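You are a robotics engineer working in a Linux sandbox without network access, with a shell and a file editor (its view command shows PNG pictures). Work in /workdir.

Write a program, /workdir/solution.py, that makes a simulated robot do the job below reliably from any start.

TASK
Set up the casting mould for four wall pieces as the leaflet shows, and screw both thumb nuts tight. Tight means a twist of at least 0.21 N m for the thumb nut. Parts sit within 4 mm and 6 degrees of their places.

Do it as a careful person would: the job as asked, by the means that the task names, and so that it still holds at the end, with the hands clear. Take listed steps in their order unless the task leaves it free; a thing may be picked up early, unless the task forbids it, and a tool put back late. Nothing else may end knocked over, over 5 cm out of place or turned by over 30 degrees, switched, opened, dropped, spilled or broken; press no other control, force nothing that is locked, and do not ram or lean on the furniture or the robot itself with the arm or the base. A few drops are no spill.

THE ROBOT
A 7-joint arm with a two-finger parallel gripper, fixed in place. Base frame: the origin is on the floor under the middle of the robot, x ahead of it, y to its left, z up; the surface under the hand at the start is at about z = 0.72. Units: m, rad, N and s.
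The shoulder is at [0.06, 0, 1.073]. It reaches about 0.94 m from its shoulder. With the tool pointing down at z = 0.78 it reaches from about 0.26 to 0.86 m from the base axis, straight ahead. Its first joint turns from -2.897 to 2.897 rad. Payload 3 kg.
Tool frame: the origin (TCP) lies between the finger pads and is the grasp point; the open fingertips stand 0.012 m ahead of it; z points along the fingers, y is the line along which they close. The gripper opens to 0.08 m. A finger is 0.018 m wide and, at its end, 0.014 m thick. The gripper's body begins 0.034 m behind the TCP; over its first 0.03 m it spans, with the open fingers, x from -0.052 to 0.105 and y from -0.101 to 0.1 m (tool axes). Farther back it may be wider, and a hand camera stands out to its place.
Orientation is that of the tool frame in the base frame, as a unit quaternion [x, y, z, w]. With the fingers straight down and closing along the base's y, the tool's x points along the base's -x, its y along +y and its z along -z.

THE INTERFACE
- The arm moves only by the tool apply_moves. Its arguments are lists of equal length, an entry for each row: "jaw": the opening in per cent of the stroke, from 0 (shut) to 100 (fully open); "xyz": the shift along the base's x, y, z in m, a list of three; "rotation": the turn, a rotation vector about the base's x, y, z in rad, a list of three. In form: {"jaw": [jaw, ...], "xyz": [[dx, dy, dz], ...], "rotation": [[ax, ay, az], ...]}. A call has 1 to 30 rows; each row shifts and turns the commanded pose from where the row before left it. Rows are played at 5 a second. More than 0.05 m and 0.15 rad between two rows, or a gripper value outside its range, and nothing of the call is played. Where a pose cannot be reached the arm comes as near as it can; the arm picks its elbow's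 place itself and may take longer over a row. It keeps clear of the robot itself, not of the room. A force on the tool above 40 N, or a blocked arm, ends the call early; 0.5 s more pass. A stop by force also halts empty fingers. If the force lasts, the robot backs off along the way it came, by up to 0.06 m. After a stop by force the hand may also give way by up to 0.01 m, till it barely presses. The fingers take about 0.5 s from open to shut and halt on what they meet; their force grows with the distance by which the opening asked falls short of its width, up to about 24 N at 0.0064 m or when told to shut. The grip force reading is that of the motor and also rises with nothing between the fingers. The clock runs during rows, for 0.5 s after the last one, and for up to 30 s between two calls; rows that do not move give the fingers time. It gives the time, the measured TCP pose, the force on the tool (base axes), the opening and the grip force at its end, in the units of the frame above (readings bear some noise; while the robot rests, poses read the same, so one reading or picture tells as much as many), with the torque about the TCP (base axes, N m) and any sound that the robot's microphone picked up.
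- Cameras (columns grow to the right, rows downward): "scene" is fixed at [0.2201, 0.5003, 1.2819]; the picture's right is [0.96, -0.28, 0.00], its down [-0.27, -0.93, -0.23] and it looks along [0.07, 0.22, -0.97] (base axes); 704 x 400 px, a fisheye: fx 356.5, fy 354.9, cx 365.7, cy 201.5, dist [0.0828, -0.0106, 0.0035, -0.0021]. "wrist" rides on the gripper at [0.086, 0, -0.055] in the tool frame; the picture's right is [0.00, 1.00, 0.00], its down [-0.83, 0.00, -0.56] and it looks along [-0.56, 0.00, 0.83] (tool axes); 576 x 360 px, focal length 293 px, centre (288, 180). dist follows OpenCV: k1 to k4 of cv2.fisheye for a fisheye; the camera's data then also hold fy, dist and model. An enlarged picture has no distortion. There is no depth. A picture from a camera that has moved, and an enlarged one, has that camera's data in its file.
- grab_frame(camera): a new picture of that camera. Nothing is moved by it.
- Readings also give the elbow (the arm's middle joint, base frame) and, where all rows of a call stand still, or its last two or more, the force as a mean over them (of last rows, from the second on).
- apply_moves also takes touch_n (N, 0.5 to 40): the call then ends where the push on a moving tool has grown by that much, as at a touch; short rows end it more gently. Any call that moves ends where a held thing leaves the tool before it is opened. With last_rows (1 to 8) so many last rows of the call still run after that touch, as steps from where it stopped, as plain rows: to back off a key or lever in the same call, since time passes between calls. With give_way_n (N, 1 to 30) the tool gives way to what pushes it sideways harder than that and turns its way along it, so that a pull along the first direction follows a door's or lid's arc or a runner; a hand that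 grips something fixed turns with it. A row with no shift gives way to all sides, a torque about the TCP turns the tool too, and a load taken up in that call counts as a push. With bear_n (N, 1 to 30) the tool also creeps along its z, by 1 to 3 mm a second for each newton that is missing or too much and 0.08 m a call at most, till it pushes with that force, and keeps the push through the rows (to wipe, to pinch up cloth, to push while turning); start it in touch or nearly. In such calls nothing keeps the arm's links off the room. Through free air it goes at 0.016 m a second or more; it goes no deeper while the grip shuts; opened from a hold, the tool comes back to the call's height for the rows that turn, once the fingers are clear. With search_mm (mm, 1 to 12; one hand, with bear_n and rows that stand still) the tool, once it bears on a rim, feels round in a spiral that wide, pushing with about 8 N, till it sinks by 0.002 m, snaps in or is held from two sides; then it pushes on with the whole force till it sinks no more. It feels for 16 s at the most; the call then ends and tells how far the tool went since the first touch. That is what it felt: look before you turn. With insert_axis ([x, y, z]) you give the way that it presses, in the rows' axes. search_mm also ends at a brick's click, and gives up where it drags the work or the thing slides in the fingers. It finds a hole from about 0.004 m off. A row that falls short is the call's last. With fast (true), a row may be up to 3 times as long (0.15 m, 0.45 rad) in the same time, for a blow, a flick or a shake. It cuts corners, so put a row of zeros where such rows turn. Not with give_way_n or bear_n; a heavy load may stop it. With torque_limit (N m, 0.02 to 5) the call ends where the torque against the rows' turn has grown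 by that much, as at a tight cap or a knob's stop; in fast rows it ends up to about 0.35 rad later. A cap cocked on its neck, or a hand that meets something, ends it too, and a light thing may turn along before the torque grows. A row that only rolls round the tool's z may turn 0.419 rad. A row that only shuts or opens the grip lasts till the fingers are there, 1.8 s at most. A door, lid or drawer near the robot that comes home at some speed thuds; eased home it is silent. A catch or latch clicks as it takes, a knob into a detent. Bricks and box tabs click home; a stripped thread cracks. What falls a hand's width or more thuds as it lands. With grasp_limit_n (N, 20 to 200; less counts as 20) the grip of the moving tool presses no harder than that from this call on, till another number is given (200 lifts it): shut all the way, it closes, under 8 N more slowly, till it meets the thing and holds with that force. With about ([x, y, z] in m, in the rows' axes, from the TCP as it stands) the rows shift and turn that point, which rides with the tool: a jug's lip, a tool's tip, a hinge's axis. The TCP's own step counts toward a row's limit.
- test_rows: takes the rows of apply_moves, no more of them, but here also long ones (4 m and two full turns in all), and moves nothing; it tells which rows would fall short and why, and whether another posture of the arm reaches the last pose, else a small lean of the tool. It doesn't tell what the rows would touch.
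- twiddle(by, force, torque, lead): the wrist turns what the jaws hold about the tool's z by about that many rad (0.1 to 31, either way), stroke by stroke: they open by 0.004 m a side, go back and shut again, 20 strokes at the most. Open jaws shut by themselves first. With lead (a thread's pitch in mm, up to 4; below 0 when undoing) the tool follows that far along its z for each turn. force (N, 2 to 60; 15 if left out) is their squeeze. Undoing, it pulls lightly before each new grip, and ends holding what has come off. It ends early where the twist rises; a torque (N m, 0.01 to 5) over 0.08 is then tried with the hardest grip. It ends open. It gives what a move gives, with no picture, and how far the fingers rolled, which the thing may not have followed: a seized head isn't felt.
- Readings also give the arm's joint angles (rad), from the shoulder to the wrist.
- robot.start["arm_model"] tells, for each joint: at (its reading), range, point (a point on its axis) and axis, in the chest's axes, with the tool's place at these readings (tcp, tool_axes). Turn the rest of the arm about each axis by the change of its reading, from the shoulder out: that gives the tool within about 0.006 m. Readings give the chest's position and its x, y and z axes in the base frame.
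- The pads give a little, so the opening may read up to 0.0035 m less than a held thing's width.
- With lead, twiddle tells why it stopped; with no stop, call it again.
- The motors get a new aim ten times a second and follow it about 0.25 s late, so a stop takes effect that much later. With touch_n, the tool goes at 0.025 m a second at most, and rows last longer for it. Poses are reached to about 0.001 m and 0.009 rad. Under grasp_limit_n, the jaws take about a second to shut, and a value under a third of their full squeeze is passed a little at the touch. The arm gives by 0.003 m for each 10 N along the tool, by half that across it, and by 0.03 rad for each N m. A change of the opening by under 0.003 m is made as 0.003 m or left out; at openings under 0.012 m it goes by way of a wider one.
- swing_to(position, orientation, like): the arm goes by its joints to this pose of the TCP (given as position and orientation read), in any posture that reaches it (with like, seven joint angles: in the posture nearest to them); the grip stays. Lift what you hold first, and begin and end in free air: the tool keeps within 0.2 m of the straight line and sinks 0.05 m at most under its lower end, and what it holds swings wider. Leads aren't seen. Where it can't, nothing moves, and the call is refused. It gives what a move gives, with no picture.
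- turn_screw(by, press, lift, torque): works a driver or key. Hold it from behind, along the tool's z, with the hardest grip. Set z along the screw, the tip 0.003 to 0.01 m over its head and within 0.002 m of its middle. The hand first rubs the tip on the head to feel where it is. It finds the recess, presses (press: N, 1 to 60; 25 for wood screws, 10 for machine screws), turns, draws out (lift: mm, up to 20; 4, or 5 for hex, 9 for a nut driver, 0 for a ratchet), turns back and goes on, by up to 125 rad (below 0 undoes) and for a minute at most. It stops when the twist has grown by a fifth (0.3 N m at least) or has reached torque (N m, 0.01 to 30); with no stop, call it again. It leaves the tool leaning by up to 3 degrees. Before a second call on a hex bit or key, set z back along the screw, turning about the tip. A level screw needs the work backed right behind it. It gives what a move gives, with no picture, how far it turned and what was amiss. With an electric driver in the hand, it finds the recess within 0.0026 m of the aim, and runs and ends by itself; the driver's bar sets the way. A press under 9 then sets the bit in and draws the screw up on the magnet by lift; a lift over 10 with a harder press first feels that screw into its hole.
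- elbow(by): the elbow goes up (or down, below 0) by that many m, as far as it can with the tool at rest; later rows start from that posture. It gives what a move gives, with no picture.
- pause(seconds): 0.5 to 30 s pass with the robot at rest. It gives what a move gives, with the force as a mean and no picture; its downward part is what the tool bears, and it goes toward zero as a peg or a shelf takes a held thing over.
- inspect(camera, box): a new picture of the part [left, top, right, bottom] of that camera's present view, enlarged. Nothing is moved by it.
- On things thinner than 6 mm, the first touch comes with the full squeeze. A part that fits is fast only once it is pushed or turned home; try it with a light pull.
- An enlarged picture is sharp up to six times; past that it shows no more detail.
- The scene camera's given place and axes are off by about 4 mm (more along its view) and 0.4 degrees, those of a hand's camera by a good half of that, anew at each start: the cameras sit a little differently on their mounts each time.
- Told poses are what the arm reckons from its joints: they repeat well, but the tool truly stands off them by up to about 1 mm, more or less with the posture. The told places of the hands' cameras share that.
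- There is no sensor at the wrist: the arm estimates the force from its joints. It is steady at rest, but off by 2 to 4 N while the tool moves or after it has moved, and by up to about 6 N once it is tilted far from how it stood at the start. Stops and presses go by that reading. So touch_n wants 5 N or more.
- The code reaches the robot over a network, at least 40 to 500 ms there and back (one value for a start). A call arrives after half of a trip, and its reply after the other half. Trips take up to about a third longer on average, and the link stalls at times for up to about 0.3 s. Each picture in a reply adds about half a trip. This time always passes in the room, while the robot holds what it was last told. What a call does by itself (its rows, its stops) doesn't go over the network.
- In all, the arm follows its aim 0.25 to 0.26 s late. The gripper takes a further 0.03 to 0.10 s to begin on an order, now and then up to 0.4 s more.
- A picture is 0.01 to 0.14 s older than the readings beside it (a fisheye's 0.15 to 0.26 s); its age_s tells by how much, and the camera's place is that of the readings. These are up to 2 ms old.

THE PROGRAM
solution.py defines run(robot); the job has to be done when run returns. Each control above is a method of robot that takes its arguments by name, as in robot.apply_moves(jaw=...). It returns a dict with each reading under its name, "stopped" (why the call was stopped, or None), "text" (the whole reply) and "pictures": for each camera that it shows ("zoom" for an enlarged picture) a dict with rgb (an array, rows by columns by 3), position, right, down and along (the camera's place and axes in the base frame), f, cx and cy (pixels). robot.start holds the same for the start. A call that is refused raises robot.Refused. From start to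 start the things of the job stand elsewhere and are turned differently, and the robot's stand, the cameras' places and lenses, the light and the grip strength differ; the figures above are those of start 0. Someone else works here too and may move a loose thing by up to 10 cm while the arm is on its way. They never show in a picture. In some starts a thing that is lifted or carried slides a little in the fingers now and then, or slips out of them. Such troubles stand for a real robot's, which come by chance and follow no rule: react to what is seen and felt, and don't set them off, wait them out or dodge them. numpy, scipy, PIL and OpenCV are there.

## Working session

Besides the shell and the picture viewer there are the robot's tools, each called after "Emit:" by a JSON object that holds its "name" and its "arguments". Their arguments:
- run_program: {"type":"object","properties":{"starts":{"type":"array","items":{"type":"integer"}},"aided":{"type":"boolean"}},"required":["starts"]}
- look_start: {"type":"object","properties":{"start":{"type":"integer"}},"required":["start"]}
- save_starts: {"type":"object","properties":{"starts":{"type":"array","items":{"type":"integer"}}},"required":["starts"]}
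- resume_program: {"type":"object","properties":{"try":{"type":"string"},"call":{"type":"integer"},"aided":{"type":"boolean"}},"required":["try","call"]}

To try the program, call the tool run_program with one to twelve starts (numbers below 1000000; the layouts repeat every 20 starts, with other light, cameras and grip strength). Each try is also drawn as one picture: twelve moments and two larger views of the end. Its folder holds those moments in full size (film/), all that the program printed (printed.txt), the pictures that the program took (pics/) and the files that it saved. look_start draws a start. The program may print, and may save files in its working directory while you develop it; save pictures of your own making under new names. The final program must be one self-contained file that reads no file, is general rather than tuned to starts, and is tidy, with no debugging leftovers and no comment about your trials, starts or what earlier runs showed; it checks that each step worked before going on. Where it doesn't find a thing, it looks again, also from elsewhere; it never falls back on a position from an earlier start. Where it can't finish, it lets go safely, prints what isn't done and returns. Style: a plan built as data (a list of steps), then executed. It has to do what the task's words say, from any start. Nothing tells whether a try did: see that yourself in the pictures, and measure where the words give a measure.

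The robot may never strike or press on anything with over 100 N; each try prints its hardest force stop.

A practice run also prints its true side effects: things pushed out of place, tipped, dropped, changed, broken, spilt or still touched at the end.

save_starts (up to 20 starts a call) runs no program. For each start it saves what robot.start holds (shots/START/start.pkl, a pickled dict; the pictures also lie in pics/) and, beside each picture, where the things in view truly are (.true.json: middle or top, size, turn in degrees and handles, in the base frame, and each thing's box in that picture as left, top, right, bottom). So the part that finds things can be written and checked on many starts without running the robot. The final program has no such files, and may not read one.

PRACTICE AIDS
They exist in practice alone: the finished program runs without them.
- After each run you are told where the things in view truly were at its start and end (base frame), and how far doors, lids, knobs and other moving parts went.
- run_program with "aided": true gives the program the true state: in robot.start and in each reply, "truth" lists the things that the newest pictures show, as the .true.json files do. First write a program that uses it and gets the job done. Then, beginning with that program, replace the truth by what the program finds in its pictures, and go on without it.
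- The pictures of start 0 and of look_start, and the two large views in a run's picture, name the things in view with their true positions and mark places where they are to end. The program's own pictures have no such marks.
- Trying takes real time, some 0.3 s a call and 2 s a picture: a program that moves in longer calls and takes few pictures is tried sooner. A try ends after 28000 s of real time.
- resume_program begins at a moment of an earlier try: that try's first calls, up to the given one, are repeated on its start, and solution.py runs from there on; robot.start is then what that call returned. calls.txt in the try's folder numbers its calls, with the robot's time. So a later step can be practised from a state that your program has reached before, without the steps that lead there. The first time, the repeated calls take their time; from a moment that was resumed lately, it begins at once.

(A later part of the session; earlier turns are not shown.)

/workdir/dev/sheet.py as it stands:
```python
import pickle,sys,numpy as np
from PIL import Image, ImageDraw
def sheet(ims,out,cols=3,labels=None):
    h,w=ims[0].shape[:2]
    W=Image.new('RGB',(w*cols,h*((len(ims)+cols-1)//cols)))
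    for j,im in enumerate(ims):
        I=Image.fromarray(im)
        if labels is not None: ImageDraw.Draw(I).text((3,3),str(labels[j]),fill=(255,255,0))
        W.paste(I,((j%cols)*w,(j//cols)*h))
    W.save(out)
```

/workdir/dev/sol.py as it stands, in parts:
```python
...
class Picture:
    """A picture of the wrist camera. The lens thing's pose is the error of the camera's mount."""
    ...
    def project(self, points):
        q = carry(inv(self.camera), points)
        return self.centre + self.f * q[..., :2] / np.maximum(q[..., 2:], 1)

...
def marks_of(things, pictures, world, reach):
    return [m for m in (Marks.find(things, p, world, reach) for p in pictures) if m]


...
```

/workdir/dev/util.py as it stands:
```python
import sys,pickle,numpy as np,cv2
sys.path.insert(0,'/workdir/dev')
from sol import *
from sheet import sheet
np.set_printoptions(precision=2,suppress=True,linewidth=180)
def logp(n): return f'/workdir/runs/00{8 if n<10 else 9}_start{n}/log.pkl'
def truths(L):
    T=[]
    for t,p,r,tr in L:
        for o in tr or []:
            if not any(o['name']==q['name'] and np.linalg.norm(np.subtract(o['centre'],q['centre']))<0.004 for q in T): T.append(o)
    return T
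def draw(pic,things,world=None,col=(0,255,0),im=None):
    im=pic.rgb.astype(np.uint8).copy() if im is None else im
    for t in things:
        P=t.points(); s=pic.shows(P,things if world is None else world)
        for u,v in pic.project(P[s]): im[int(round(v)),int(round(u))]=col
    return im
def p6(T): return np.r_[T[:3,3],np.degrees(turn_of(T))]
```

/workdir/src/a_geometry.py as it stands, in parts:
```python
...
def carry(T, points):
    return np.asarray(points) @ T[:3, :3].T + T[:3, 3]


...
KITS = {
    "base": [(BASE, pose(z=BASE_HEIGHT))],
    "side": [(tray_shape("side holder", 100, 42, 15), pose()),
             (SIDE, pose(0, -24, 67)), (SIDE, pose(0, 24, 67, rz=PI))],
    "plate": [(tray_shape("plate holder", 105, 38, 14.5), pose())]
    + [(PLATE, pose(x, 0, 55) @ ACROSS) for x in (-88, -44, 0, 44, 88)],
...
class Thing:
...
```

```bash
cd /workdir; grep -v "apply_moves" runs/012_start0/log.txt | cut -c1-170 | grep -v "fit discover" | head -120; cat > dev/showfit.py <<'EOF'
from util import *
import json,glob
from PIL import Image
SH={s.name:s for k in KITS.values() for s,p in k}
def loadpic(run,call,gap,lens):
    f=glob.glob(f'{run}/pics/{call:03d}_*.png')[0]; d=json.load(open(f[:-4]+'.json')); d['rgb']=np.array(Image.open(f).convert('RGB'))
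    return Picture(d,gap,lens)
def load(run,d):
    lens=Thing(None,d['lens']); pics=[loadpic(run,c,g,lens) for c,g in d['pics']]
    things=[Thing(SH[n],T) for n,T in d['things']]
    world=[next((t for t in things if np.allclose(t.pose,T)),None) or Thing(SH[n],T) for n,T in d['world']]
    return things,pics,world
def rundir(s): return sorted(glob.glob(f'/workdir/runs/{s}*'))[-1]
if __name__=='__main__':
    run=rundir(sys.argv[1]); D=pickle.load(open(run+'/fits.pkl','rb')); ims=[];lab=[]
    for a in sys.argv[2:]:
        c,_,who=a.partition(':')
        for d in D:
            if d['call']==int(c) and who in d['who']+d['things'][0][0]:
                things,pics,world=load(run,d)
                for p in pics[-2:]:
                    im=p.rgb.astype(np.uint8).copy()
                    for m in marks_of(things,[p],world,1.5):
                        for (u,v),miss in zip(p.project(carry(things[0].pose,m.points)),m.misses):
                            cv2.circle(im,(int(round(u)),int(round(v))),1,(0,255,0) if miss<1 else (255,0,0),-1)
                    ims.append(im);lab.append(f"{c} {d['who']} {d['things'][0][0]} {d['score']:.2f}")
    sheet(ims,'/tmp/s.png',min(3,len(ims)) if len(ims)!=4 else 2,lab)
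EOF
```

```text
[0] STEP find the kit
[43]   fit calibrate base 1 0.89 at 409.6 466.8 739.9 / 0.0 0.0 -45.0 d 1.3 0.1 -0.1 / 0.0 0.0 0.6
[43]   calibrate 409.6 466.8 739.9 / 0.0 0.0 -45.0 lens 0.7 -1.0 -5.3 / 0.0 -0.2 0.1 (6.7s)
[43]   fit find_leaflet leaflet 2 0.80 at 564.6 439.9 719.9 / -0.0 0.0 -44.9 d -0.5 0.3 0.0 / -0.0 0.0 -0.5
[43] STEP lay the clamp bar ready
[43]   best_grip bar 13.75 36.0 -0.0 2.0 / 0.0 -0.0 180.0 (0.0s)
[45]   best_grip bar 27.58 36.0 -0.0 2.0 / 0.0 -0.0 180.0 (0.0s)
[45]   best_grip bar 4.83 -36.0 0.0 2.0 / 0.0 -0.0 0.0 (0.0s)
[45]   best_grip bar 4.85 -36.0 0.0 2.0 / 0.0 -0.0 0.0 (0.0s)
[45]   best_grip bar 4.62 36.0 -0.0 2.0 / 0.0 -0.0 180.0 (0.0s)
[45]   best_grip bar 4.61 36.0 -0.0 2.0 / 0.0 -0.0 180.0 (0.1s)
[45]   best_grip bar 6.37 -36.0 0.0 2.0 / 0.0 -0.0 0.0 (0.0s)
[45]   best_grip bar 4.60 36.0 -0.0 2.0 / 0.0 -0.0 180.0 (0.1s)
[45]   best_grip bar 14.22 -36.0 0.0 2.0 / 0.0 -0.0 0.0 (0.0s)
[45]   best_grip bar 3.12 -36.0 0.0 2.0 / 0.0 -0.0 0.0 (0.0s)
[45]   best_grip bar 1.60 -36.0 0.0 2.0 / 0.0 -0.0 180.0 (0.1s)
[45]   best_grip bar 1.60 -36.0 0.0 2.0 / 0.0 -0.0 180.0 (0.1s)
[45]   best_grip bar 0.85 0.0 -0.0 2.0 / 0.0 -0.0 180.0 (0.1s)
[45]   best_grip bar 0.85 0.0 -0.0 2.0 / 0.0 -0.0 180.0 (0.1s)
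[45]   free_spot -20.0 -160.0 -8.0 / 0.0 -0.0 0.0 (1.1s)
[45]   best_grip bar 14.84 36.0 0.0 2.0 / 0.0 -0.0 0.0 (0.2s)
[48]   fit pinpoint bar 1 0.95 at 371.9 260.5 731.7 / 0.0 -0.0 127.0 d 1.5 0.2 -0.1 / 0.0 -0.0 0.2
[48]   fit pinpoint bar 1 0.95 at 372.0 260.3 731.6 / 0.2 -0.1 127.0 d -0.2 -0.0 -0.1 / 0.0 -0.2 -0.0
[52]   settle 0.3 0.2 -0.8 / 0.5 -0.2 0.2 (0.0s)
[57]   fit feel bar 1 0.97 at 371.4 260.6 796.1 / 1.1 -0.2 127.0 d -0.0 0.1 -0.2 / 0.0 -0.6 0.0
[57]   feel bar 0.97 grip 35.6 -0.0 2.0 / -0.4 0.5 -0.2 (0.0s)
[61] STEP lay the thumb nuts ready
[61]   best_grip nut 7.60 0.0 0.0 -1.5 / 0.0 -0.0 30.0 (0.2s)
[63]   best_grip nut 11.70 -0.0 -0.0 3.0 / 0.0 -0.0 60.0 (0.2s)
[63]   best_grip nut 0.60 -0.0 0.0 -1.5 / 0.0 -0.0 180.0 (0.2s)
[63]   best_grip nut 0.17 0.0 0.0 -1.5 / 0.0 -0.0 90.0 (0.2s)
[63]   free_spot 140.0 -140.0 -4.0 / 0.0 -0.0 0.0 (0.7s)
[63]   best_grip nut 0.08 0.0 0.0 -1.5 / 0.0 -0.0 90.0 (0.9s)
[66]   fit pinpoint nut 1 0.79 at 332.0 397.8 736.6 / 0.0 -0.0 -3.9 d -0.0 -0.2 0.7 / 0.0 0.0 -1.4
[66]   fit pinpoint nut 1 0.79 at 332.0 397.9 736.5 / 0.2 -0.0 -3.9 d -0.0 0.1 -0.1 / 0.2 0.0 -0.0
[70]   settle -0.2 -0.6 -0.0 / -0.3 0.0 0.1 (0.0s)
[75]   fit feel nut 1 0.75 at 331.8 398.1 801.7 / 0.2 0.0 -4.2 d 0.0 0.4 -0.6 / -0.1 0.0 -0.2
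[75]   feel nut 0.75 grip 0.2 -0.6 -2.0 / 0.1 0.3 90.2 (0.0s)
[79]   best_grip nut 7.64 0.0 0.0 -1.5 / 0.0 -0.0 30.0 (0.2s)
[81]   best_grip nut 0.14 0.0 0.0 -1.5 / 0.0 -0.0 90.0 (0.1s)
[81]   free_spot 200.0 -140.0 -4.0 / 0.0 -0.0 0.0 (0.2s)
[81]   best_grip nut 0.22 -0.0 0.0 -1.5 / 0.0 -0.0 150.0 (1.0s)
[84]   fit pinpoint nut 1 0.73 at 410.3 269.1 736.3 / 0.0 -0.0 6.8 d 1.0 -0.2 0.4 / 0.0 -0.0 4.3
[84]   fit pinpoint nut 1 0.73 at 410.3 269.1 736.3 / 0.0 -0.0 6.9 d 0.0 -0.0 0.0 / 0.0 -0.0 0.0
[85]   settle 0.0 0.2 0.4 / -0.2 -0.1 -0.1 (0.0s)
[90]   fit feel nut 1 0.74 at 409.9 268.9 801.2 / 0.0 -0.6 7.1 d 0.7 -0.4 0.4 / -0.1 -0.6 0.3
[90]   feel nut 0.74 grip 0.1 0.3 -1.8 / 1.0 0.2 149.8 (0.0s)
[94] STEP set the far side into its slot
[94]   best_grip side 1.16 0.0 0.0 -5.0 / 0.0 -0.0 0.0 (0.1s)
[94]   best_grip side 0.76 -0.0 0.0 -5.0 / 0.0 -0.0 180.0 (0.1s)
[96]   best_grip side 0.76 -0.0 0.0 -5.0 / 0.0 -0.0 180.0 (0.1s)
[99]   fit pinpoint side holder 3 0.95 at 270.0 718.3 720.5 / -0.0 -0.0 143.4 d -0.0 0.1 0.6 / -0.0 -0.0 0.1
[99]   fit pinpoint side 1 0.97 at 255.8 699.0 787.7 / 0.2 -0.1 -36.6 d 0.1 -0.0 0.2 / 0.2 -0.1 -0.0
[103]   settle 0.1 -0.2 -0.0 / -0.2 -0.2 0.0 (0.0s)
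[110]   fit feel side 1 0.97 at 430.7 487.9 815.2 / -0.7 0.1 135.0 d 0.2 -0.1 -0.1 / 0.0 -0.9 -0.1
[110]   feel side 0.97 grip 0.4 0.3 -4.9 / 0.1 -0.3 -180.0 (0.1s)
[110]   fit align base 1 0.93 at 410.2 466.3 740.0 / 0.1 0.0 -45.0 d -0.3 0.0 0.1 / 0.1 0.1 0.0
[114]   settle 0.5 -0.6 0.5 / -0.2 -0.1 -0.1 (0.0s)
[115]   lower height 0.3 short 0.3 (0.0s)
[119]   fit offset_from_seat base 1 0.99 at 410.0 466.4 739.9 / 0.2 0.1 -45.0 d -0.2 -0.1 -0.1 / 0.1 0.0 -0.0
[119]   fit offset_from_seat side 1 0.97 at 432.2 488.1 789.9 / -0.2 -0.1 135.0 d -0.3 -0.1 -0.1 / 0.0 0.2 0.0
[119]   offset_from_seat -0.2 -0.2 -0.1 / 0.0 0.2 0.0 (0.3s)
[119] STEP set the near side into its slot
[119]   best_grip side 1.46 0.0 0.0 -5.0 / 0.0 -0.0 0.0 (0.1s)
[121]   best_grip side 1.45 0.0 0.0 -5.0 / 0.0 -0.0 0.0 (0.1s)
[124]   fit pinpoint side holder 2 0.93 at 269.9 718.2 720.0 / -0.0 -0.0 143.4 d -0.1 -0.1 -0.4 / -0.0 -0.0 0.0
[124]   fit pinpoint side 1 0.95 at 284.3 737.3 787.5 / 0.0 -0.1 143.4 d -0.2 0.0 0.4 / -0.0 -0.0 0.0
[125]   settle -0.6 -0.1 -0.2 / -0.3 0.1 0.2 (0.0s)
[132]   fit feel side 1 0.97 at 387.1 443.8 815.6 / -0.2 0.0 -44.8 d 0.7 0.5 0.1 / -0.1 -1.2 -0.1
[132]   feel side 0.97 grip 0.8 -0.2 -4.9 / 0.3 0.2 0.1 (0.1s)
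[132]   fit align base 2 0.94 at 410.3 466.5 740.0 / 0.2 -0.0 -45.0 d 0.2 0.3 0.1 / 0.1 -0.1 -0.0
[134]   settle 0.1 -0.0 -0.6 / -0.1 0.1 0.2 (0.0s)
[135]   lower height 0.3 short 0.3 (0.0s)
[139]   fit offset_from_seat base 2 0.94 at 410.4 466.6 740.0 / 0.2 -0.1 -45.0 d -0.0 0.1 -0.1 / 0.0 -0.0 -0.0
[139]   fit offset_from_seat side 1 0.97 at 388.2 444.7 790.1 / -0.3 0.0 -45.1 d -0.2 0.0 0.3 / -0.5 -0.1 -0.1
[139]   offset_from_seat -0.2 0.1 0.3 / -0.5 -0.1 -0.1 (0.3s)
[139] STEP set plate 1 into its grooves
[139]   best_grip plate 2.20 -0.0 0.0 -3.0 / 0.0 -0.0 180.0 (0.5s)
[139]   best_grip plate 2.21 -0.0 0.0 -3.0 / 0.0 -0.0 180.0 (0.5s)
[139]   best_grip plate 2.22 -0.0 0.0 -3.0 / 0.0 -0.0 180.0 (0.5s)
[139]   best_grip plate 2.23 -0.0 0.0 -3.0 / 0.0 -0.0 180.0 (0.5s)
[139]   best_grip plate 11.67 -0.0 0.0 -3.0 / 0.0 -0.0 180.0 (0.2s)
[141]   best_grip plate 2.20 -0.0 0.0 -3.0 / 0.0 -0.0 180.0 (0.6s)
[144]   fit pinpoint plate holder 6 0.94 at 129.3 580.9 720.4 / 0.0 -0.0 140.0 d -0.2 0.3 0.6 / -0.0 -0.0 0.0
[144]   fit pinpoint plate 1 0.99 at 196.5 524.1 775.6 / 0.0 0.1 -130.0 d 0.2 0.0 0.2 / -0.1 0.0 -0.0
[146]   settle 0.2 -0.1 0.3 / -0.0 -0.0 -0.1 (0.0s)
[152]   fit feel plate 1 0.97 at 409.5 466.0 853.7 / 0.4 -0.6 -135.5 d 1.9 -0.2 1.2 / 0.5 -0.1 -0.2
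[152]   feel plate 0.97 grip -0.1 0.4 -3.4 / 0.2 0.8 179.8 (0.1s)
[152]   fit align base 3 0.91 at 409.9 466.6 739.9 / 0.1 0.1 -45.1 d -0.3 -0.3 -0.1 / -0.2 0.1 -0.0
[155]   settle 0.2 0.1 0.1 / 0.0 -0.2 0.0 (0.0s)
[156]   lower height 8.3 short -0.6 (0.0s)
[160]   fit offset_from_seat base 3 0.90 at 409.9 466.6 740.3 / 0.0 0.1 -45.0 d -0.1 -0.0 0.4 / -0.0 -0.0 0.0
[160]   fit offset_from_seat plate 1 0.97 at 409.3 465.9 792.4 / -1.0 -0.5 -135.1 d 1.9 0.1 3.1 / 0.1 -0.9 -0.1
[160]   offset_from_seat 0.9 0.1 2.1 / 0.1 -0.9 -0.1 (0.4s)
[160] STEP set plate 2 into its grooves
[160]   best_grip plate 2.21 -0.0 0.0 -3.0 / 0.0 -0.0 180.0 (0.6s)
[160]   best_grip plate 2.22 -0.0 0.0 -3.0 / 0.0 -0.0 180.0 (0.6s)
[160]   best_grip plate 2.23 -0.0 0.0 -3.0 / 0.0 -0.0 180.0 (0.6s)
[160]   best_grip plate 12.32 -0.0 0.0 -3.0 / 0.0 -0.0 180.0 (0.2s)
[162]   best_grip plate 2.21 -0.0 0.0 -3.0 / 0.0 -0.0 180.0 (0.6s)
[165]   fit pinpoint plate holder 5 0.90 at 129.3 581.0 720.2 / 0.0 -0.0 139.9 d 0.1 0.1 -0.2 / -0.0 -0.0 -0.1
[165]   fit pinpoint plate 1 0.95 at 162.8 552.4 775.4 / -0.0 0.1 -130.1 d 0.3 0.0 0.2 / -0.1 0.0 0.1
[169]   settle 1.0 0.0 -0.4 / -0.2 -0.1 -0.1 (0.0s)
[175]   fit feel plate 1 0.95 at 383.6 491.9 854.2 / 0.2 -0.4 -135.0 d 5.5 -0.7 6.2 / 0.6 3.5 0.0
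[175]   feel plate 0.95 grip 0.6 0.3 -3.4 / -0.1 -1.2 -179.9 (0.1s)
[175]   fit align base 4 0.89 at 410.0 466.6 740.2 / 0.0 0.1 -45.0 d 0.1 0.1 -0.2 / -0.0 0.0 0.0
[176]   settle 0.3 -0.6 0.1 / 0.1 0.1 0.0 (0.0s)
[177]   lower height 7.3 short 0.6 (0.0s)
[181]   fit offset_from_seat base 4 0.89 at 409.9 466.5 740.3 / -0.0 0.1 -45.0 d 0.0 -0.2 0.2 / 0.0 -0.1 -0.0
[181]   fit offset_from_seat plate 1 0.93 at 383.1 490.5 792.9 / -1.0 -0.5 -135.0 d 2.0 0.1 2.5 / 0.1 -0.8 0.0
[181]   offset_from_seat 2.0 0.1 2.5 / 0.1 -0.8 0.0 (0.4s)
[181] !! Stopped, as the plate doesn't sit. Not done: set plate 2 into its grooves; set plate 3 into its grooves; set plate 4 into its grooves; set plate 5 into its groov
[181] real 255.75009274482727 cpu 46.84513031
```

```bash
cd /workdir && ls && wc -l src/*.py dev/*.py && cat src/a_geometry.py
```

```text
dev
pics
runs
shots
solution.py
src
start0
   280 src/a_geometry.py
   239 src/b_vision.py
   109 src/c_arm.py
   523 src/d_job.py
    31 dev/explore_head.py
    15 dev/geo.py
    11 dev/layouts.py
    13 dev/m1.py
    11 dev/m2.py
    20 dev/m3.py
   127 dev/meas.py
    10 dev/sheet.py
    12 dev/show_survey.py
    27 dev/showfit.py
  1151 dev/sol.py
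    25 dev/t_cal.py
    14 dev/t_lay.py
    21 dev/t_map.py
    16 dev/t_search.py
    31 dev/t_sv.py
    19 dev/util.py
    52 dev/z_log.py
    30 dev/z_survey.py
  2787 total
"""Sets up the casting mould: two sides, five plates, four cages, the clamp bar and two thumb nuts.

Every thing is found by fitting a wire model of it to pictures of the wrist camera. The job is the
list PLAN; each of its steps is checked in a picture before the next one begins.
Lengths are in mm, angles in rad, and poses are 4 x 4 matrices in the robot's base frame.
"""
import functools
import itertools
from dataclasses import dataclass

import cv2
import numpy as np
from scipy import fft
from scipy.ndimage import gaussian_filter1d
from scipy.spatial.transform import Rotation

PI = np.pi


# ---------------------------------------------------------------- poses

def pose(x=0.0, y=0.0, z=0.0, rx=0.0, ry=0.0, rz=0.0):
    """A shift, and a turn given as a rotation vector."""
    T = np.eye(4)
    T[:3, :3] = Rotation.from_rotvec([rx, ry, rz]).as_matrix()
    T[:3, 3] = x, y, z
    return T


def inv(T):
    return np.linalg.inv(T)


def carry(T, points):
    return np.asarray(points) @ T[:3, :3].T + T[:3, 3]


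def turn_of(T):
    return Rotation.from_matrix(T[:3, :3]).as_rotvec()


def yaw_of(T):
    return np.arctan2(T[1, 0] - T[0, 1], T[0, 0] + T[1, 1])


def wrap(angle, period=2 * PI):
    return (angle + period / 2) % period - period / 2


def raised(T, height):
    return pose(z=height) @ T


def norm(v):
    return np.linalg.norm(v, axis=-1)


def near(a, b, distance, angle):
    return norm((a - b)[:3, 3]) < distance and norm(turn_of(inv(a) @ b)) < angle


DOWN = pose(ry=PI)                       # fingers straight down, closing along y
CAMERA_PITCH = 0.597
MOUNT = pose(85.7, 0, -55, ry=-CAMERA_PITCH) @ pose(rz=PI / 2)


def tool_pose(point, yaw, tilt=0.0):
    """The tool at a point; with a tilt its fingers point out along the yaw, away from the camera."""
    return pose(*point, rz=yaw) @ pose(ry=-tilt) @ DOWN


# ---------------------------------------------------------------- wire models

def loop(points):
    return list(zip(points, points[1:] + points[:1]))


def rectangle(x, y, z, a, b):
    return loop([(x - a, y - b, z), (x + a, y - b, z), (x + a, y + b, z), (x - a, y + b, z)])


def ring(x, y, z, radius, corners=16):
    angles = np.arange(corners) * 2 * PI / corners
    return loop([(x + radius * np.cos(a), y + radius * np.sin(a), z) for a in angles])


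def uprights(x, y, a, b, low, high):
    return [((x + i, y + j, low), (x + i, y + j, high)) for i in (-a, a) for j in (-b, b)]


def frame(x, y, a, b, low, high):
    return rectangle(x, y, low, a, b) + rectangle(x, y, high, a, b) + uprights(x, y, a, b, low, high)


def block(x, y, a, b, low, high):
    return [((x - a, y - b, low), (x + a, y + b, high))]


class Shape:
    """Points along a thing's edges with their directions, and boxes that fill it."""

    def __init__(self, name, edges, boxes, spacing=2.0):
        edges = np.array(edges, float)
        span = edges[:, 1] - edges[:, 0]
        counts = np.maximum(1, np.round(norm(span) / spacing)).astype(int)
        edge = np.repeat(np.arange(len(edges)), counts)
        share = np.concatenate([(np.arange(n) + 0.5) / n for n in counts])
        self.name = name
        self.points = edges[edge, 0] + span[edge] * share[:, None]
        self.tangents = (span / norm(span)[:, None])[edge]
        self.boxes = np.array(boxes, float)
        self.corners = np.array([c for box in self.boxes for c in itertools.product(*box.T)])
        self.probes = np.concatenate([self.corners, self.points[::max(1, round(8 / spacing))]])
        self.radius = norm(self.corners).max()


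BASE_HEIGHT, SLOT_Y, STUD_X, STUD_TIP = 20.0, 31.0, 104.0, 85.0


def base_shape():
    """Origin in the middle of its top; x along the slots."""
    edges = frame(0, 0, 125, 62, -BASE_HEIGHT, 0)
    boxes = block(0, 0, 125, 62, -BASE_HEIGHT, -12) + block(0, 0, 125, 24.8, -12, 0)
    for s in (-1, 1):
        edges += rectangle(0, s * SLOT_Y, 0, 88.2, 6.2) + rectangle(0, s * SLOT_Y, -12, 88.2, 6.2)
        edges += ring(s * STUD_X, 0, 64, 8) + ring(s * STUD_X, 0, STUD_TIP, 3.1, 12)
        edges += ring(s * 112, 48, 0.2, 3.7, 12) + ring(s * 112, -48, 0.2, 3.7, 12)
        boxes += block(0, s * 49.6, 125, 12.4, -12, 0) + block(s * 106.6, 0, 18.4, 62, -12, 0)
        boxes += block(s * STUD_X, 0, 7, 7, 0, 64) + block(s * STUD_X, 0, 3.5, 3.5, 64, STUD_TIP)
    return Shape("base", edges, boxes)


def side_shape():
    """Like every part, it has its origin in the middle of its top and is gripped along y.

    The grooves face +y.
    """
    edges = uprights(0, 0, 88, 6, -60, 0) + rectangle(0, 0, -61, 88, 6)
    boxes = block(0, -2.5, 88, 3.5, -62, -8) + block(0, 0, 88, 6, -62, -50)
    for x in range(-72, 73, 36):
        left, right = (-88 if x == -72 else x - 11.75), (88 if x == 72 else x + 11.75)
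        outline = [(left, -6), (right, -6), (right, 6), (x + 5.2, 6), (x + 5.2, 1),
                   (x - 5.2, 1), (x - 5.2, 6), (left, 6)]
        edges += loop([(u, v, 0) for u, v in outline]) + rectangle(x, 3.5, -50, 5.2, 2.5)
        edges += [((u, 6, 0), (u, 6, -50)) for u in (x - 5.2, x + 5.2)]
        boxes += [((left, -6, -8), (right, 1, 0)), ((left, 1, -50), (x - 5.2, 6, 0)),
                  ((x + 5.2, 1, -50), (right, 6, 0))]
    for x in range(-54, 55, 36):
        edges += rectangle(x, 0, -8, 6.25, 6) + uprights(x, 0, 6.25, 6, -8, 0)
        boxes += block(x, 0, 12.8, 6, -50, -8)
    return Shape("side", edges, boxes)


def plate_shape():
    edges = rectangle(0, 0, 0, 26.9, 3.5) + frame(0, 0, 29.4, 5, -47.5, -2.5)
    edges += rectangle(0, 0, -50, 26.9, 3.5)
    return Shape("plate", edges, block(0, 0, 29.4, 5, -47.5, -2.5) + block(0, 0, 26.9, 3.5, -50, 0), 1.5)


def cage_shape():
    edges = rectangle(0, 0, 0, 42, 6) + uprights(0, 0, 42, 6, -19, 0) + rectangle(0, 0, -22, 42, 4.5)[1::2]
    return Shape("cage", edges, block(0, 0, 42, 6, -19, 0) + block(0, 0, 42, 4.5, -22, -19), 1.5)


def bar_shape():
    edges = frame(0, 0, 118, 11, -12, 0) + ring(STUD_X, 0, 0, 4.9, 24) + ring(-STUD_X, 0, 0, 4.9, 24)
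    return Shape("bar", edges, block(0, 0, 118, 11, -12, 0))


def nut_shape():
    """Twelve flats, two of which face along y."""
    rim = np.array(ring(0, 0, 0, 16.05, 12) + ring(0, 0, -16, 16.05, 12))
    edges = list(carry(pose(rz=PI / 12), rim)) + ring(0, 0, 0, 4.3, 20)
    boxes = [b for a, c in ((15.5, 4.1), (11.3, 11.3), (4.1, 15.5)) for b in block(0, 0, a, c, -16, 0)]
    return Shape("nut", edges, boxes, 1.5)


def tray_shape(name, a, b, height):
    """Like every holder, it has its origin in the middle of its foot."""
    return Shape(name, frame(0, 0, a, b, 0, height), block(0, 0, a, b, 0, height))


def rack_shape():
    edges = rectangle(0, 0, 0, 95, 37)
    boxes = block(0, 0, 95, 37, 0, 5)
    for y in (-31, 31):
        edges += rectangle(0, y, 52, 95, 5) + uprights(0, y, 95, 5, 5, 52)
        boxes += block(0, y, 95, 5, 0, 52)
    return Shape("cage holder", edges, boxes)


BASE, SIDE, PLATE, CAGE, BAR, NUT = (make() for make in (
    base_shape, side_shape, plate_shape, cage_shape, bar_shape, nut_shape))
ACROSS = pose(rz=PI / 2)

# What stands on the table at the start: each kit is a list of shapes and their poses in it.
KITS = {
    "base": [(BASE, pose(z=BASE_HEIGHT))],
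    "side": [(tray_shape("side holder", 100, 42, 15), pose()),
             (SIDE, pose(0, -24, 67)), (SIDE, pose(0, 24, 67, rz=PI))],
    "plate": [(tray_shape("plate holder", 105, 38, 14.5), pose())]
    + [(PLATE, pose(x, 0, 55) @ ACROSS) for x in (-88, -44, 0, 44, 88)],
    "cage": [(rack_shape(), pose())] + [(CAGE, pose(x, 0, 68) @ ACROSS) for x in (-72, -24, 24, 72)],
    "bar": [(BAR, pose(z=12))],
    "nut": [(NUT, pose(z=16))],
    "leaflet": [(Shape("leaflet", [((-210, 0, 1), (210, 0, 1))], block(0, 1, 210, 1, 0, 1), 4), pose()),
                (Shape("leaflet", [((x, 0, 0), (x, 0, 297)) for x in (-210, 210)],
                       block(0, 2, 210, 2, 0, 297), 4), pose(rx=-0.47))],
}


@dataclass(eq=False)
class Thing:
    shape: Shape
    pose: np.ndarray

    def points(self):
        return carry(self.pose, self.shape.points)

    def hides(self, points, eye):
        """Which of the points this thing hides from the eye."""
        back = inv(self.pose)
        start = carry(back, points)[:, None]
        ray = carry(back, eye) - start + 1e-9
        a = (self.shape.boxes[:, 0] + 0.2 - start) / ray
        b = (self.shape.boxes[:, 1] - 0.2 - start) / ray
        enter, leave = np.minimum(a, b).max(-1), np.maximum(a, b).min(-1)
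        return ((leave > np.maximum(enter, 0)) & (enter < 1)).any(1)

    def distances(self, points):
        """How far each point is from this thing; below zero inside it."""
        points = carry(inv(self.pose), points)[:, None]
        gap = np.maximum(self.shape.boxes[:, 0] - points, points - self.shape.boxes[:, 1])
        return (norm(np.maximum(gap, 0)) + np.minimum(gap.max(-1), 0)).min(1)

    def distance(self, other):
        if norm((self.pose - other.pose)[:3, 3]) > self.shape.radius + other.shape.radius + 30:
            return 30.0
        return min(a.distances(carry(b.pose, b.shape.probes)).min() for a, b in ((self, other), (other, self)))


def kit(name, at=np.eye(4)):
    return [Thing(shape, at @ place) for shape, place in KITS[name]]


def edges_of(things):
    return (np.concatenate([t.points() for t in things]),
            np.concatenate([t.shape.tangents @ t.pose[:3, :3].T for t in things]))


def shift(things, motion):
    for thing in things:
        thing.pose = motion @ thing.pose


@functools.lru_cache(maxsize=None)
def fingers(gap):
    """The two fingers at this opening, in the tool's frame."""
    boxes = []
    for s in (-1, 1):
        for low, high, thick in ((-6, 12, 14), (-14, -6, 18.5), (-24, -14, 23), (-40, -24, 27)):
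            boxes += block(0, s * (gap + thick) / 2, 9 if low == -6 else 10.5, thick / 2, low, high)
    return Shape("fingers", [e for s in (-1, 1) for e in frame(0, s * (gap / 2 + 7), 9, 7, -6, 12)], boxes, 9)


def body_shape():
    """The gripper's body, the camera and the wrist, in the tool's frame."""
    parts = [(0, 0, 30, 102, -48, -34), (0, 0, 45, 104, -105, -48), (72, 0, 40, 22, -115, -44),
             (0, 0, 65, 65, -260, -105)]
    return Shape("body", [e for p in parts[:3] for e in frame(*p)], [b for p in parts for b in block(*p)], 30)


BODY = body_shape()


def visible(points, eye, things):
    seen = np.ones(len(points), bool)
    for thing in things:
        seen[seen] = ~thing.hides(points[seen], eye)
    return seen
```

```bash
cd /workdir && cat src/b_vision.py src/c_arm.py
```

```text
# ---------------------------------------------------------------- vision

class Picture:
    """A picture of the wrist camera. The lens thing's pose is the error of the camera's mount."""

    def __init__(self, data, gap, lens):
        self.rgb = data["rgb"].astype(np.float32)
        self.size = np.array(self.rgb.shape[1::-1])
        self.f, self.centre = data["f"], np.array([data["cx"], data["cy"]]) - 0.5
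        axes = np.column_stack([data[key] for key in ("right", "down", "along")])
        self.told = pose(*np.multiply(data["position"], 1000), *Rotation.from_matrix(axes).as_rotvec())
        self.tool = self.told @ inv(MOUNT)
        self.fingers = Thing(fingers(round(gap)), self.tool)
        self.lens = lens

    @property
    def camera(self):
        return self.told @ self.lens.pose

    def project(self, points):
        q = carry(inv(self.camera), points)
        return self.centre + self.f * q[..., :2] / np.maximum(q[..., 2:], 1)

    def scale(self, points):
        """Pixels to the mm at these points."""
        return self.f / np.maximum(carry(inv(self.camera), points)[..., 2], 1)

    def shows(self, points, world, margin=5):
        uv = self.project(points)
        seen = ((uv > margin) & (uv < self.size - margin)).all(1)
        seen[seen] = visible(points[seen], self.camera[:3, 3], [self.fingers, *world])
        return seen

    def normals(self, points, tangents):
        along = self.project(points + 0.1 * tangents) - self.project(points)
        return along[:, ::-1] * [1, -1] / (norm(along)[:, None] + 1e-9)

    def unmasked(self):
        """1 where the fingers leave the view free."""
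        mask = np.ones(self.rgb.shape[:2], np.uint8)
        for box in self.fingers.shape.corners.reshape(-1, 8, 3):
            outline = cv2.convexHull(self.project(carry(self.tool, box)).astype(np.int32))
            cv2.fillConvexPoly(mask, outline, 0)
        return cv2.erode(mask, np.ones((9, 9), np.uint8))


def lookup(image, uv):
    """The image's values at an array of pixel positions; zero outside."""
    flat = uv.reshape(len(uv), -1, 2).astype(np.float32)
    return cv2.remap(image, flat, None, cv2.INTER_LINEAR).reshape(uv.shape[:-1] + image.shape[2:])


def edge_field(image, faint):
    """exp(2i x the direction across the edge) wherever the image has an edge that is not faint."""
    slope = (cv2.Sobel(image, cv2.CV_32F, 1, 0) + 1j * cv2.Sobel(image, cv2.CV_32F, 0, 1)) / 8
    square = (slope * slope).sum(-1)
    return square / (np.abs(square) + faint ** 2)


def plan_views(pictures, height, corner, cells, cell):
    """Each picture laid onto a level plane, with a mask of the cells that it covers."""
    grid = np.array([[cell, 0, corner[0]], [0, cell, corner[1]], [0, 0, height], [0, 0, 1]])
    for picture in pictures:
        lens = np.array([[picture.f, 0, picture.centre[0]], [0, picture.f, picture.centre[1]], [0, 0, 1]])
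        warp = dict(M=lens @ inv(picture.camera)[:3] @ grid, dsize=tuple(cells),
                    flags=cv2.INTER_LINEAR | cv2.WARP_INVERSE_MAP)
        blur = 0.6 * cell * picture.f / (picture.camera[2, 3] - height)
        yield (cv2.warpPerspective(cv2.GaussianBlur(picture.rgb, (0, 0), blur), **warp),
               cv2.erode(cv2.warpPerspective(picture.unmasked(), **warp), np.ones((5, 5), np.uint8)))


def plan_edges(pictures, *plane):
    """The mean edge field of the pictures on a level plane."""
    total, count = 0, 0
    for image, covered in plan_views(pictures, *plane):
        total, count = total + covered * edge_field(image, 5.0), count + covered
    return (total / np.maximum(count, 1)).astype(np.complex64)


def busy_spots(pictures, height, centre, reach, cell=3.0):
    """Points at this height through which no picture sees a plain surface."""
    corner, cells = centre[:2] - reach, [int(2 * reach / cell)] * 2
    busy, count = True, 0
    for image, covered in plan_views(pictures, height, corner, cells, cell):
        sharp = covered * (np.abs(edge_field(image, 14.0)) > 0.5)
        busy, count = busy & (cv2.dilate(sharp, np.ones((5, 5), np.uint8)) >= covered), count + covered
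    solid = cv2.erode((busy & (count >= 2)).astype(np.uint8), np.ones((3, 3), np.uint8))
    rows, columns = np.nonzero(solid[::2, ::2])
    return np.column_stack([corner[0] + 2 * cell * columns, corner[1] + 2 * cell * rows, rows * 0 + height])


def search(things, pictures, table, centre, reach, yaws, cell, count=4):
    """Looks for a group of things, modelled about the origin, standing within reach of the centre.

    Returns the likeliest (score, pose) pairs.
    """
    points, tangents = edges_of(things)
    keep = np.abs(tangents[:, 2]) < 0.3
    for x, y in itertools.product((-2e4, 2e4), repeat=2):
        keep &= visible(points, [x, y, 1e5], things)
    spots, turns = points[keep, :2] @ [1, 1j], (tangents[keep, :2] @ [1j, -1]) ** 2
    heights = points[keep, 2]
    layer = np.round((heights.max() - heights) / 7)
    layers = [layer == k for k in np.unique(layer) if np.mean(layer == k) > 0.1]
    half = np.broadcast_to(reach, 2) + np.abs(spots).max()
    cells = [fft.next_fast_len(int(2 * h / cell) + 2) for h in half]
    corner = np.asarray(centre[:2]) - half
    spectra = [fft.fft2(plan_edges(pictures, table + np.median(heights[k]), corner, cells, cell))
               for k in layers]
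    best, best_yaw = np.full(cells[::-1], -1.0, np.float32), np.zeros(cells[::-1])
    for yaw in yaws:
        product = 0
        for k, spectrum in zip(layers, spectra):
            at = np.round(spots[k] * np.exp(1j * yaw) / cell)
            template = np.zeros(cells[::-1], np.complex64)
            np.add.at(template, (at.imag.astype(int), at.real.astype(int)), turns[k] * np.exp(2j * yaw))
            product = product + spectrum * np.conj(fft.fft2(template))
        score = fft.ifft2(product).real / np.sum(layers)
        best_yaw[score > best] = yaw
        best = np.maximum(best, score)
    x, y = np.meshgrid(corner[0] + cell * np.arange(cells[0]), corner[1] + cell * np.arange(cells[1]))
    best[(np.abs(np.dstack([x, y]) - centre[:2]) > reach).any(-1)] = -1
    found = []
    for _ in range(count):
        peak = np.unravel_index(best.argmax(), best.shape)
        found.append((best[peak], pose(x[peak], y[peak], table, rz=best_yaw[peak])))
        best[np.hypot(x - x[peak], y - y[peak]) < 25] = -1
    return found


def scan(things, pictures, world, **spans):
    """Moves a group of things to the best pose of a grid round its first member.

    Each span is (reach, step) for a shift along, or a turn about, one of that member's axes.
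    """
    steps = [spans.get(axis, (0, 1)) for axis in ("x", "y", "z", "rx", "ry", "rz")]
    axes = [np.arange(-round(reach / step), round(reach / step) + 1) * step for reach, step in steps]
    grid = np.array(list(itertools.product(*axes)))
    turns = Rotation.from_rotvec(grid[:, 3:]).as_matrix()
    anchor = things[0].pose
    points, tangents = edges_of(things)
    coarseness = max(step for reach, step in steps[:3] if reach)
    score = np.zeros(len(grid))
    for picture in pictures:
        seen = np.flatnonzero(picture.shows(points, world))
        if len(seen) < 10:
            continue
        chosen = seen[np.linspace(0, len(seen) - 1, min(len(seen), 250)).astype(int)]
        blur = max(0.7, 0.3 * coarseness * np.median(picture.scale(points[chosen])))
        field = edge_field(cv2.GaussianBlur(picture.rgb, (0, 0), blur), 5.0 / max(blur, 1) ** 0.7)
        field = np.dstack([field.real, field.imag]).astype(np.float32)
        across = (picture.normals(points[chosen], tangents[chosen]) @ [1, 1j]) ** 2
        moved = carry(inv(anchor), points[chosen]) @ turns.transpose(0, 2, 1) + grid[:, None, :3]
        found = lookup(field, picture.project(carry(anchor, moved)))
        score += (found * np.column_stack([across.real, across.imag])).sum(-1).mean(1) * len(seen)
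    shift(things, anchor @ pose(*grid[score.argmax()]) @ inv(anchor))


@dataclass
class Marks:
    """Model points that a picture shows, and the edges that it has next to them."""
    picture: Picture
    points: np.ndarray
    normals: np.ndarray
    pixels: np.ndarray
    weights: np.ndarray
    misses: np.ndarray

    @classmethod
    def find(cls, things, picture, world, reach):
        points, tangents = edges_of(things)
        seen = picture.shows(points, world)
        if seen.sum() < 3:
            return None
        points, normals = points[seen], picture.normals(points[seen], tangents[seen])
        uv, scale = picture.project(points), picture.scale(points)
        limit = np.clip(reach * scale, 1.5, 25)[:, None]
        offsets = np.arange(-int(limit.max()) - 5, int(limit.max()) + 5.1, 0.5)
        lines = uv[:, None] + normals[:, None] * offsets[:, None]
        beside = (normals[:, ::-1] * [1, -1] * np.clip(0.35 * scale, 0.5, 1.5)[:, None])[:, None]
        profile = np.mean([lookup(picture.rgb, np.clip(lines + k * beside, 0, picture.size - 1))
                           for k in range(-2, 3)], 0)
        slope = 2 * norm(gaussian_filter1d(profile, 1.6, axis=1, order=1))
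        before, here, after = slope[:, :-2], slope[:, 1:-1], slope[:, 2:]
        peaks = (here >= before) & (here > after) & (np.abs(offsets[1:-1]) <= limit)
        merit = peaks * np.minimum(here, 20) * np.exp(-(offsets[1:-1] / limit) ** 2)
        at = np.arange(len(points)), merit.argmax(1)
        offset = offsets[1:-1][at[1]] + 0.25 * (before - after)[at] / ((before + after - 2 * here)[at] - 1e-9)
        weights = peaks[at] * np.clip((here[at] - 2.5) / 8, 0, 1)
        offset = np.where(peaks[at], offset, 0)
        misses = np.where(weights > 0.1, np.abs(offset) / np.maximum(0.5 * scale, 0.8), np.inf)
        return cls(picture, carry(inv(things[0].pose), points), normals, uv + normals * offset[:, None],
                   weights, misses)

    def equations(self, anchor):
        """The misfits, and how they change with the anchor's pose and with the camera's."""
        to_camera = inv(self.picture.camera) @ anchor
        q = carry(to_camera, self.points)
        flat = q[:, :2] / q[:, 2:]
        misfit = ((self.picture.centre + self.picture.f * flat - self.pixels) * self.normals).sum(1)
        g = self.picture.f / q[:, 2:] * np.column_stack([self.normals, -(self.normals * flat).sum(1)])
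        h = g @ to_camera[:3, :3]
        return misfit, np.hstack([h, np.cross(self.points, h), -g, -np.cross(q, g)])


def marks_of(things, pictures, world, reach):
    return [m for m in (Marks.find(things, p, world, reach) for p in pictures) if m]


def fit(things, pictures, world, freedom, reaches=(1.5, 0.9, 0.6), lens_freedom=(0,) * 6, given=None):
    """Fits a group of things to the edges in the pictures, or to the given marks.

    freedom tells how far the group may be off, along and about its first member's axes.
    Returns the share of its visible edges that the pictures bear out.
    """
    stiffness = 1 / np.maximum(np.r_[freedom, lens_freedom], 1e-7) ** 2
    lens, moved = pictures[0].lens, np.zeros(12)
    for reach in reaches:
        marks = given or marks_of(things, pictures, world, reach)
        for _ in range(4):
            normal, drive = np.diag(stiffness), stiffness * moved
            for m in marks:
                misfit, slopes = m.equations(things[0].pose)
                slack = np.maximum(0.3 * reach * m.picture.scale(carry(things[0].pose, m.points)), 0.6)
                weighted = slopes.T * (0.25 * m.weights / (1 + (misfit / slack) ** 2))
                normal, drive = normal + weighted @ slopes, drive + weighted @ misfit
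            step = -np.linalg.solve(normal, drive)
            shift(things, things[0].pose @ pose(*step[:6]) @ inv(things[0].pose))
            lens.pose = lens.pose @ pose(*step[6:])
            moved += step
    return support(things, pictures, world)


def support(things, pictures, world):
    """The share of the things' visible edges that the pictures bear out."""
    marks = marks_of(things, pictures, world, 1.5)
    return sum((m.misses < 1).sum() for m in marks) / max(sum(len(m.misses) for m in marks), 30)


# ---------------------------------------------------------------- the arm

class Trouble(Exception):
    """The job can't go on."""


class Setback(Exception):
    """This go at a step has failed; the step can be begun anew."""


SHOULDER = np.array([60.0, 0.0, 1073.0])
ROLL_MIDDLE, ROLL_ROOM = 0.82, 2.55      # the last joint's range, as the tool's yaw from the radial


def bearing(point):
    return np.arctan2(point[1], point[0] - SHOULDER[0])


def roll_of(tool):
    return wrap(yaw_of(tool @ DOWN) - bearing(tool[:3, 3]) - ROLL_MIDDLE)


def stretch(tool):
    """The distance from the shoulder to the wrist; the straight arm spans 720."""
    x, y, z = carry(inv(tool), SHOULDER) + [0, 0, 210]
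    return np.hypot(np.hypot(x, y) - 88, z)


def line(start, goal, step):
    """Poses along a straight line, turning the way round that the last joint allows."""
    yaw_a, yaw_b = (roll_of(T) + bearing(T[:3, 3]) + ROLL_MIDDLE for T in (start, goal))
    lean_a, lean_b = pose(rz=-yaw_a) @ start, pose(rz=-yaw_b) @ goal
    lean = turn_of(inv(lean_a) @ lean_b)
    way = goal[:3, 3] - start[:3, 3]
    count = int(max(norm(way) / step, (abs(yaw_b - yaw_a) + norm(lean)) / 0.13)) + 1
    poses = []
    for share in np.linspace(0, 1, count + 1):
        T = pose(rz=yaw_a + share * (yaw_b - yaw_a)) @ lean_a @ pose(0, 0, 0, *(share * lean))
        T[:3, 3] = start[:3, 3] + share * way
        poses.append(T)
    return poses


class Arm:
    """The robot's controls, in poses and mm."""

    def __init__(self, robot):
        self.robot = robot
        self.lens = Thing(None, np.eye(4))
        self.note(robot.start)
        self.aim, self.opening = self.pose, self.gap

    def note(self, reply):
        turn = Rotation.from_quat(reply["orientation"]).as_rotvec()
        self.pose = pose(*np.multiply(reply["position"], 1000), *turn)
        self.gap = reply["finger_gap"] * 1000
        return reply

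    def rows(self, poses):
        pairs = list(zip(poses, poses[1:]))
        return dict(jaw=[float(np.clip(self.opening / 0.8, 0, 100))] * len(pairs),
                    xyz=[((b - a)[:3, 3] / 1000).tolist() for a, b in pairs],
                    rotation=[turn_of(b @ inv(a)).tolist() for a, b in pairs])

    def follow(self, poses, **options):
        """Moves through the poses. Returns why it was stopped, or None."""
        poses = poses + poses[-1:]
        for first in range(0, len(poses) - 1, 30):
            reply = self.note(self.robot.apply_moves(**self.rows(poses[first:first + 31]), **options))
            if reply["stopped"]:
                self.aim = self.pose
                return reply["stopped"]
        miss = inv(poses[-1]) @ self.pose
        self.aim = poses[-1] @ pose(*0.3 * miss[:3, 3], *0.3 * turn_of(miss))
        return None if near(self.pose, poses[-1], 6, 0.04) else "the pose is out of reach"

    def move(self, goal, step=40, **options):
        return self.follow(line(self.aim, goal, step), **options)

    def settle(self, goal):
        """Takes out what a move has left of the way to the goal."""
        for _ in range(3):
            if near(self.pose, goal, 0.7, 0.006) or self.follow(line(self.pose, goal, 10)):
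                return

    def grip(self, opening):
        self.opening = opening
        self.note(self.robot.apply_moves(**self.rows([self.aim] * 4)))

    def twiddle(self, **options):
        reply = self.note(self.robot.twiddle(**options))
        self.aim, self.opening = self.pose, self.gap
        return reply

    def look(self, *subjects):
        """A picture, and an enlarged one of each set of points."""
        whole = Picture(self.robot.grab_frame(camera="wrist")["pictures"]["wrist"], self.gap, self.lens)
        pictures = [whole]
        for points in subjects:
            uv = whole.project(points[whole.shows(points, [], 0)])
            if len(uv):
                share = np.clip((np.ptp(uv, axis=0) + 30) / whole.size, 0.2, 0.6).max()
                half = whole.size * share / 2
                middle = np.clip((uv.min(0) + uv.max(0)) / 2, half, whole.size - half)
                reply = self.robot.inspect(camera="wrist", box=np.r_[middle - half, middle + half].tolist())
                pictures.append(Picture(reply["pictures"]["zoom"], self.gap, self.lens))
        return pictures
```

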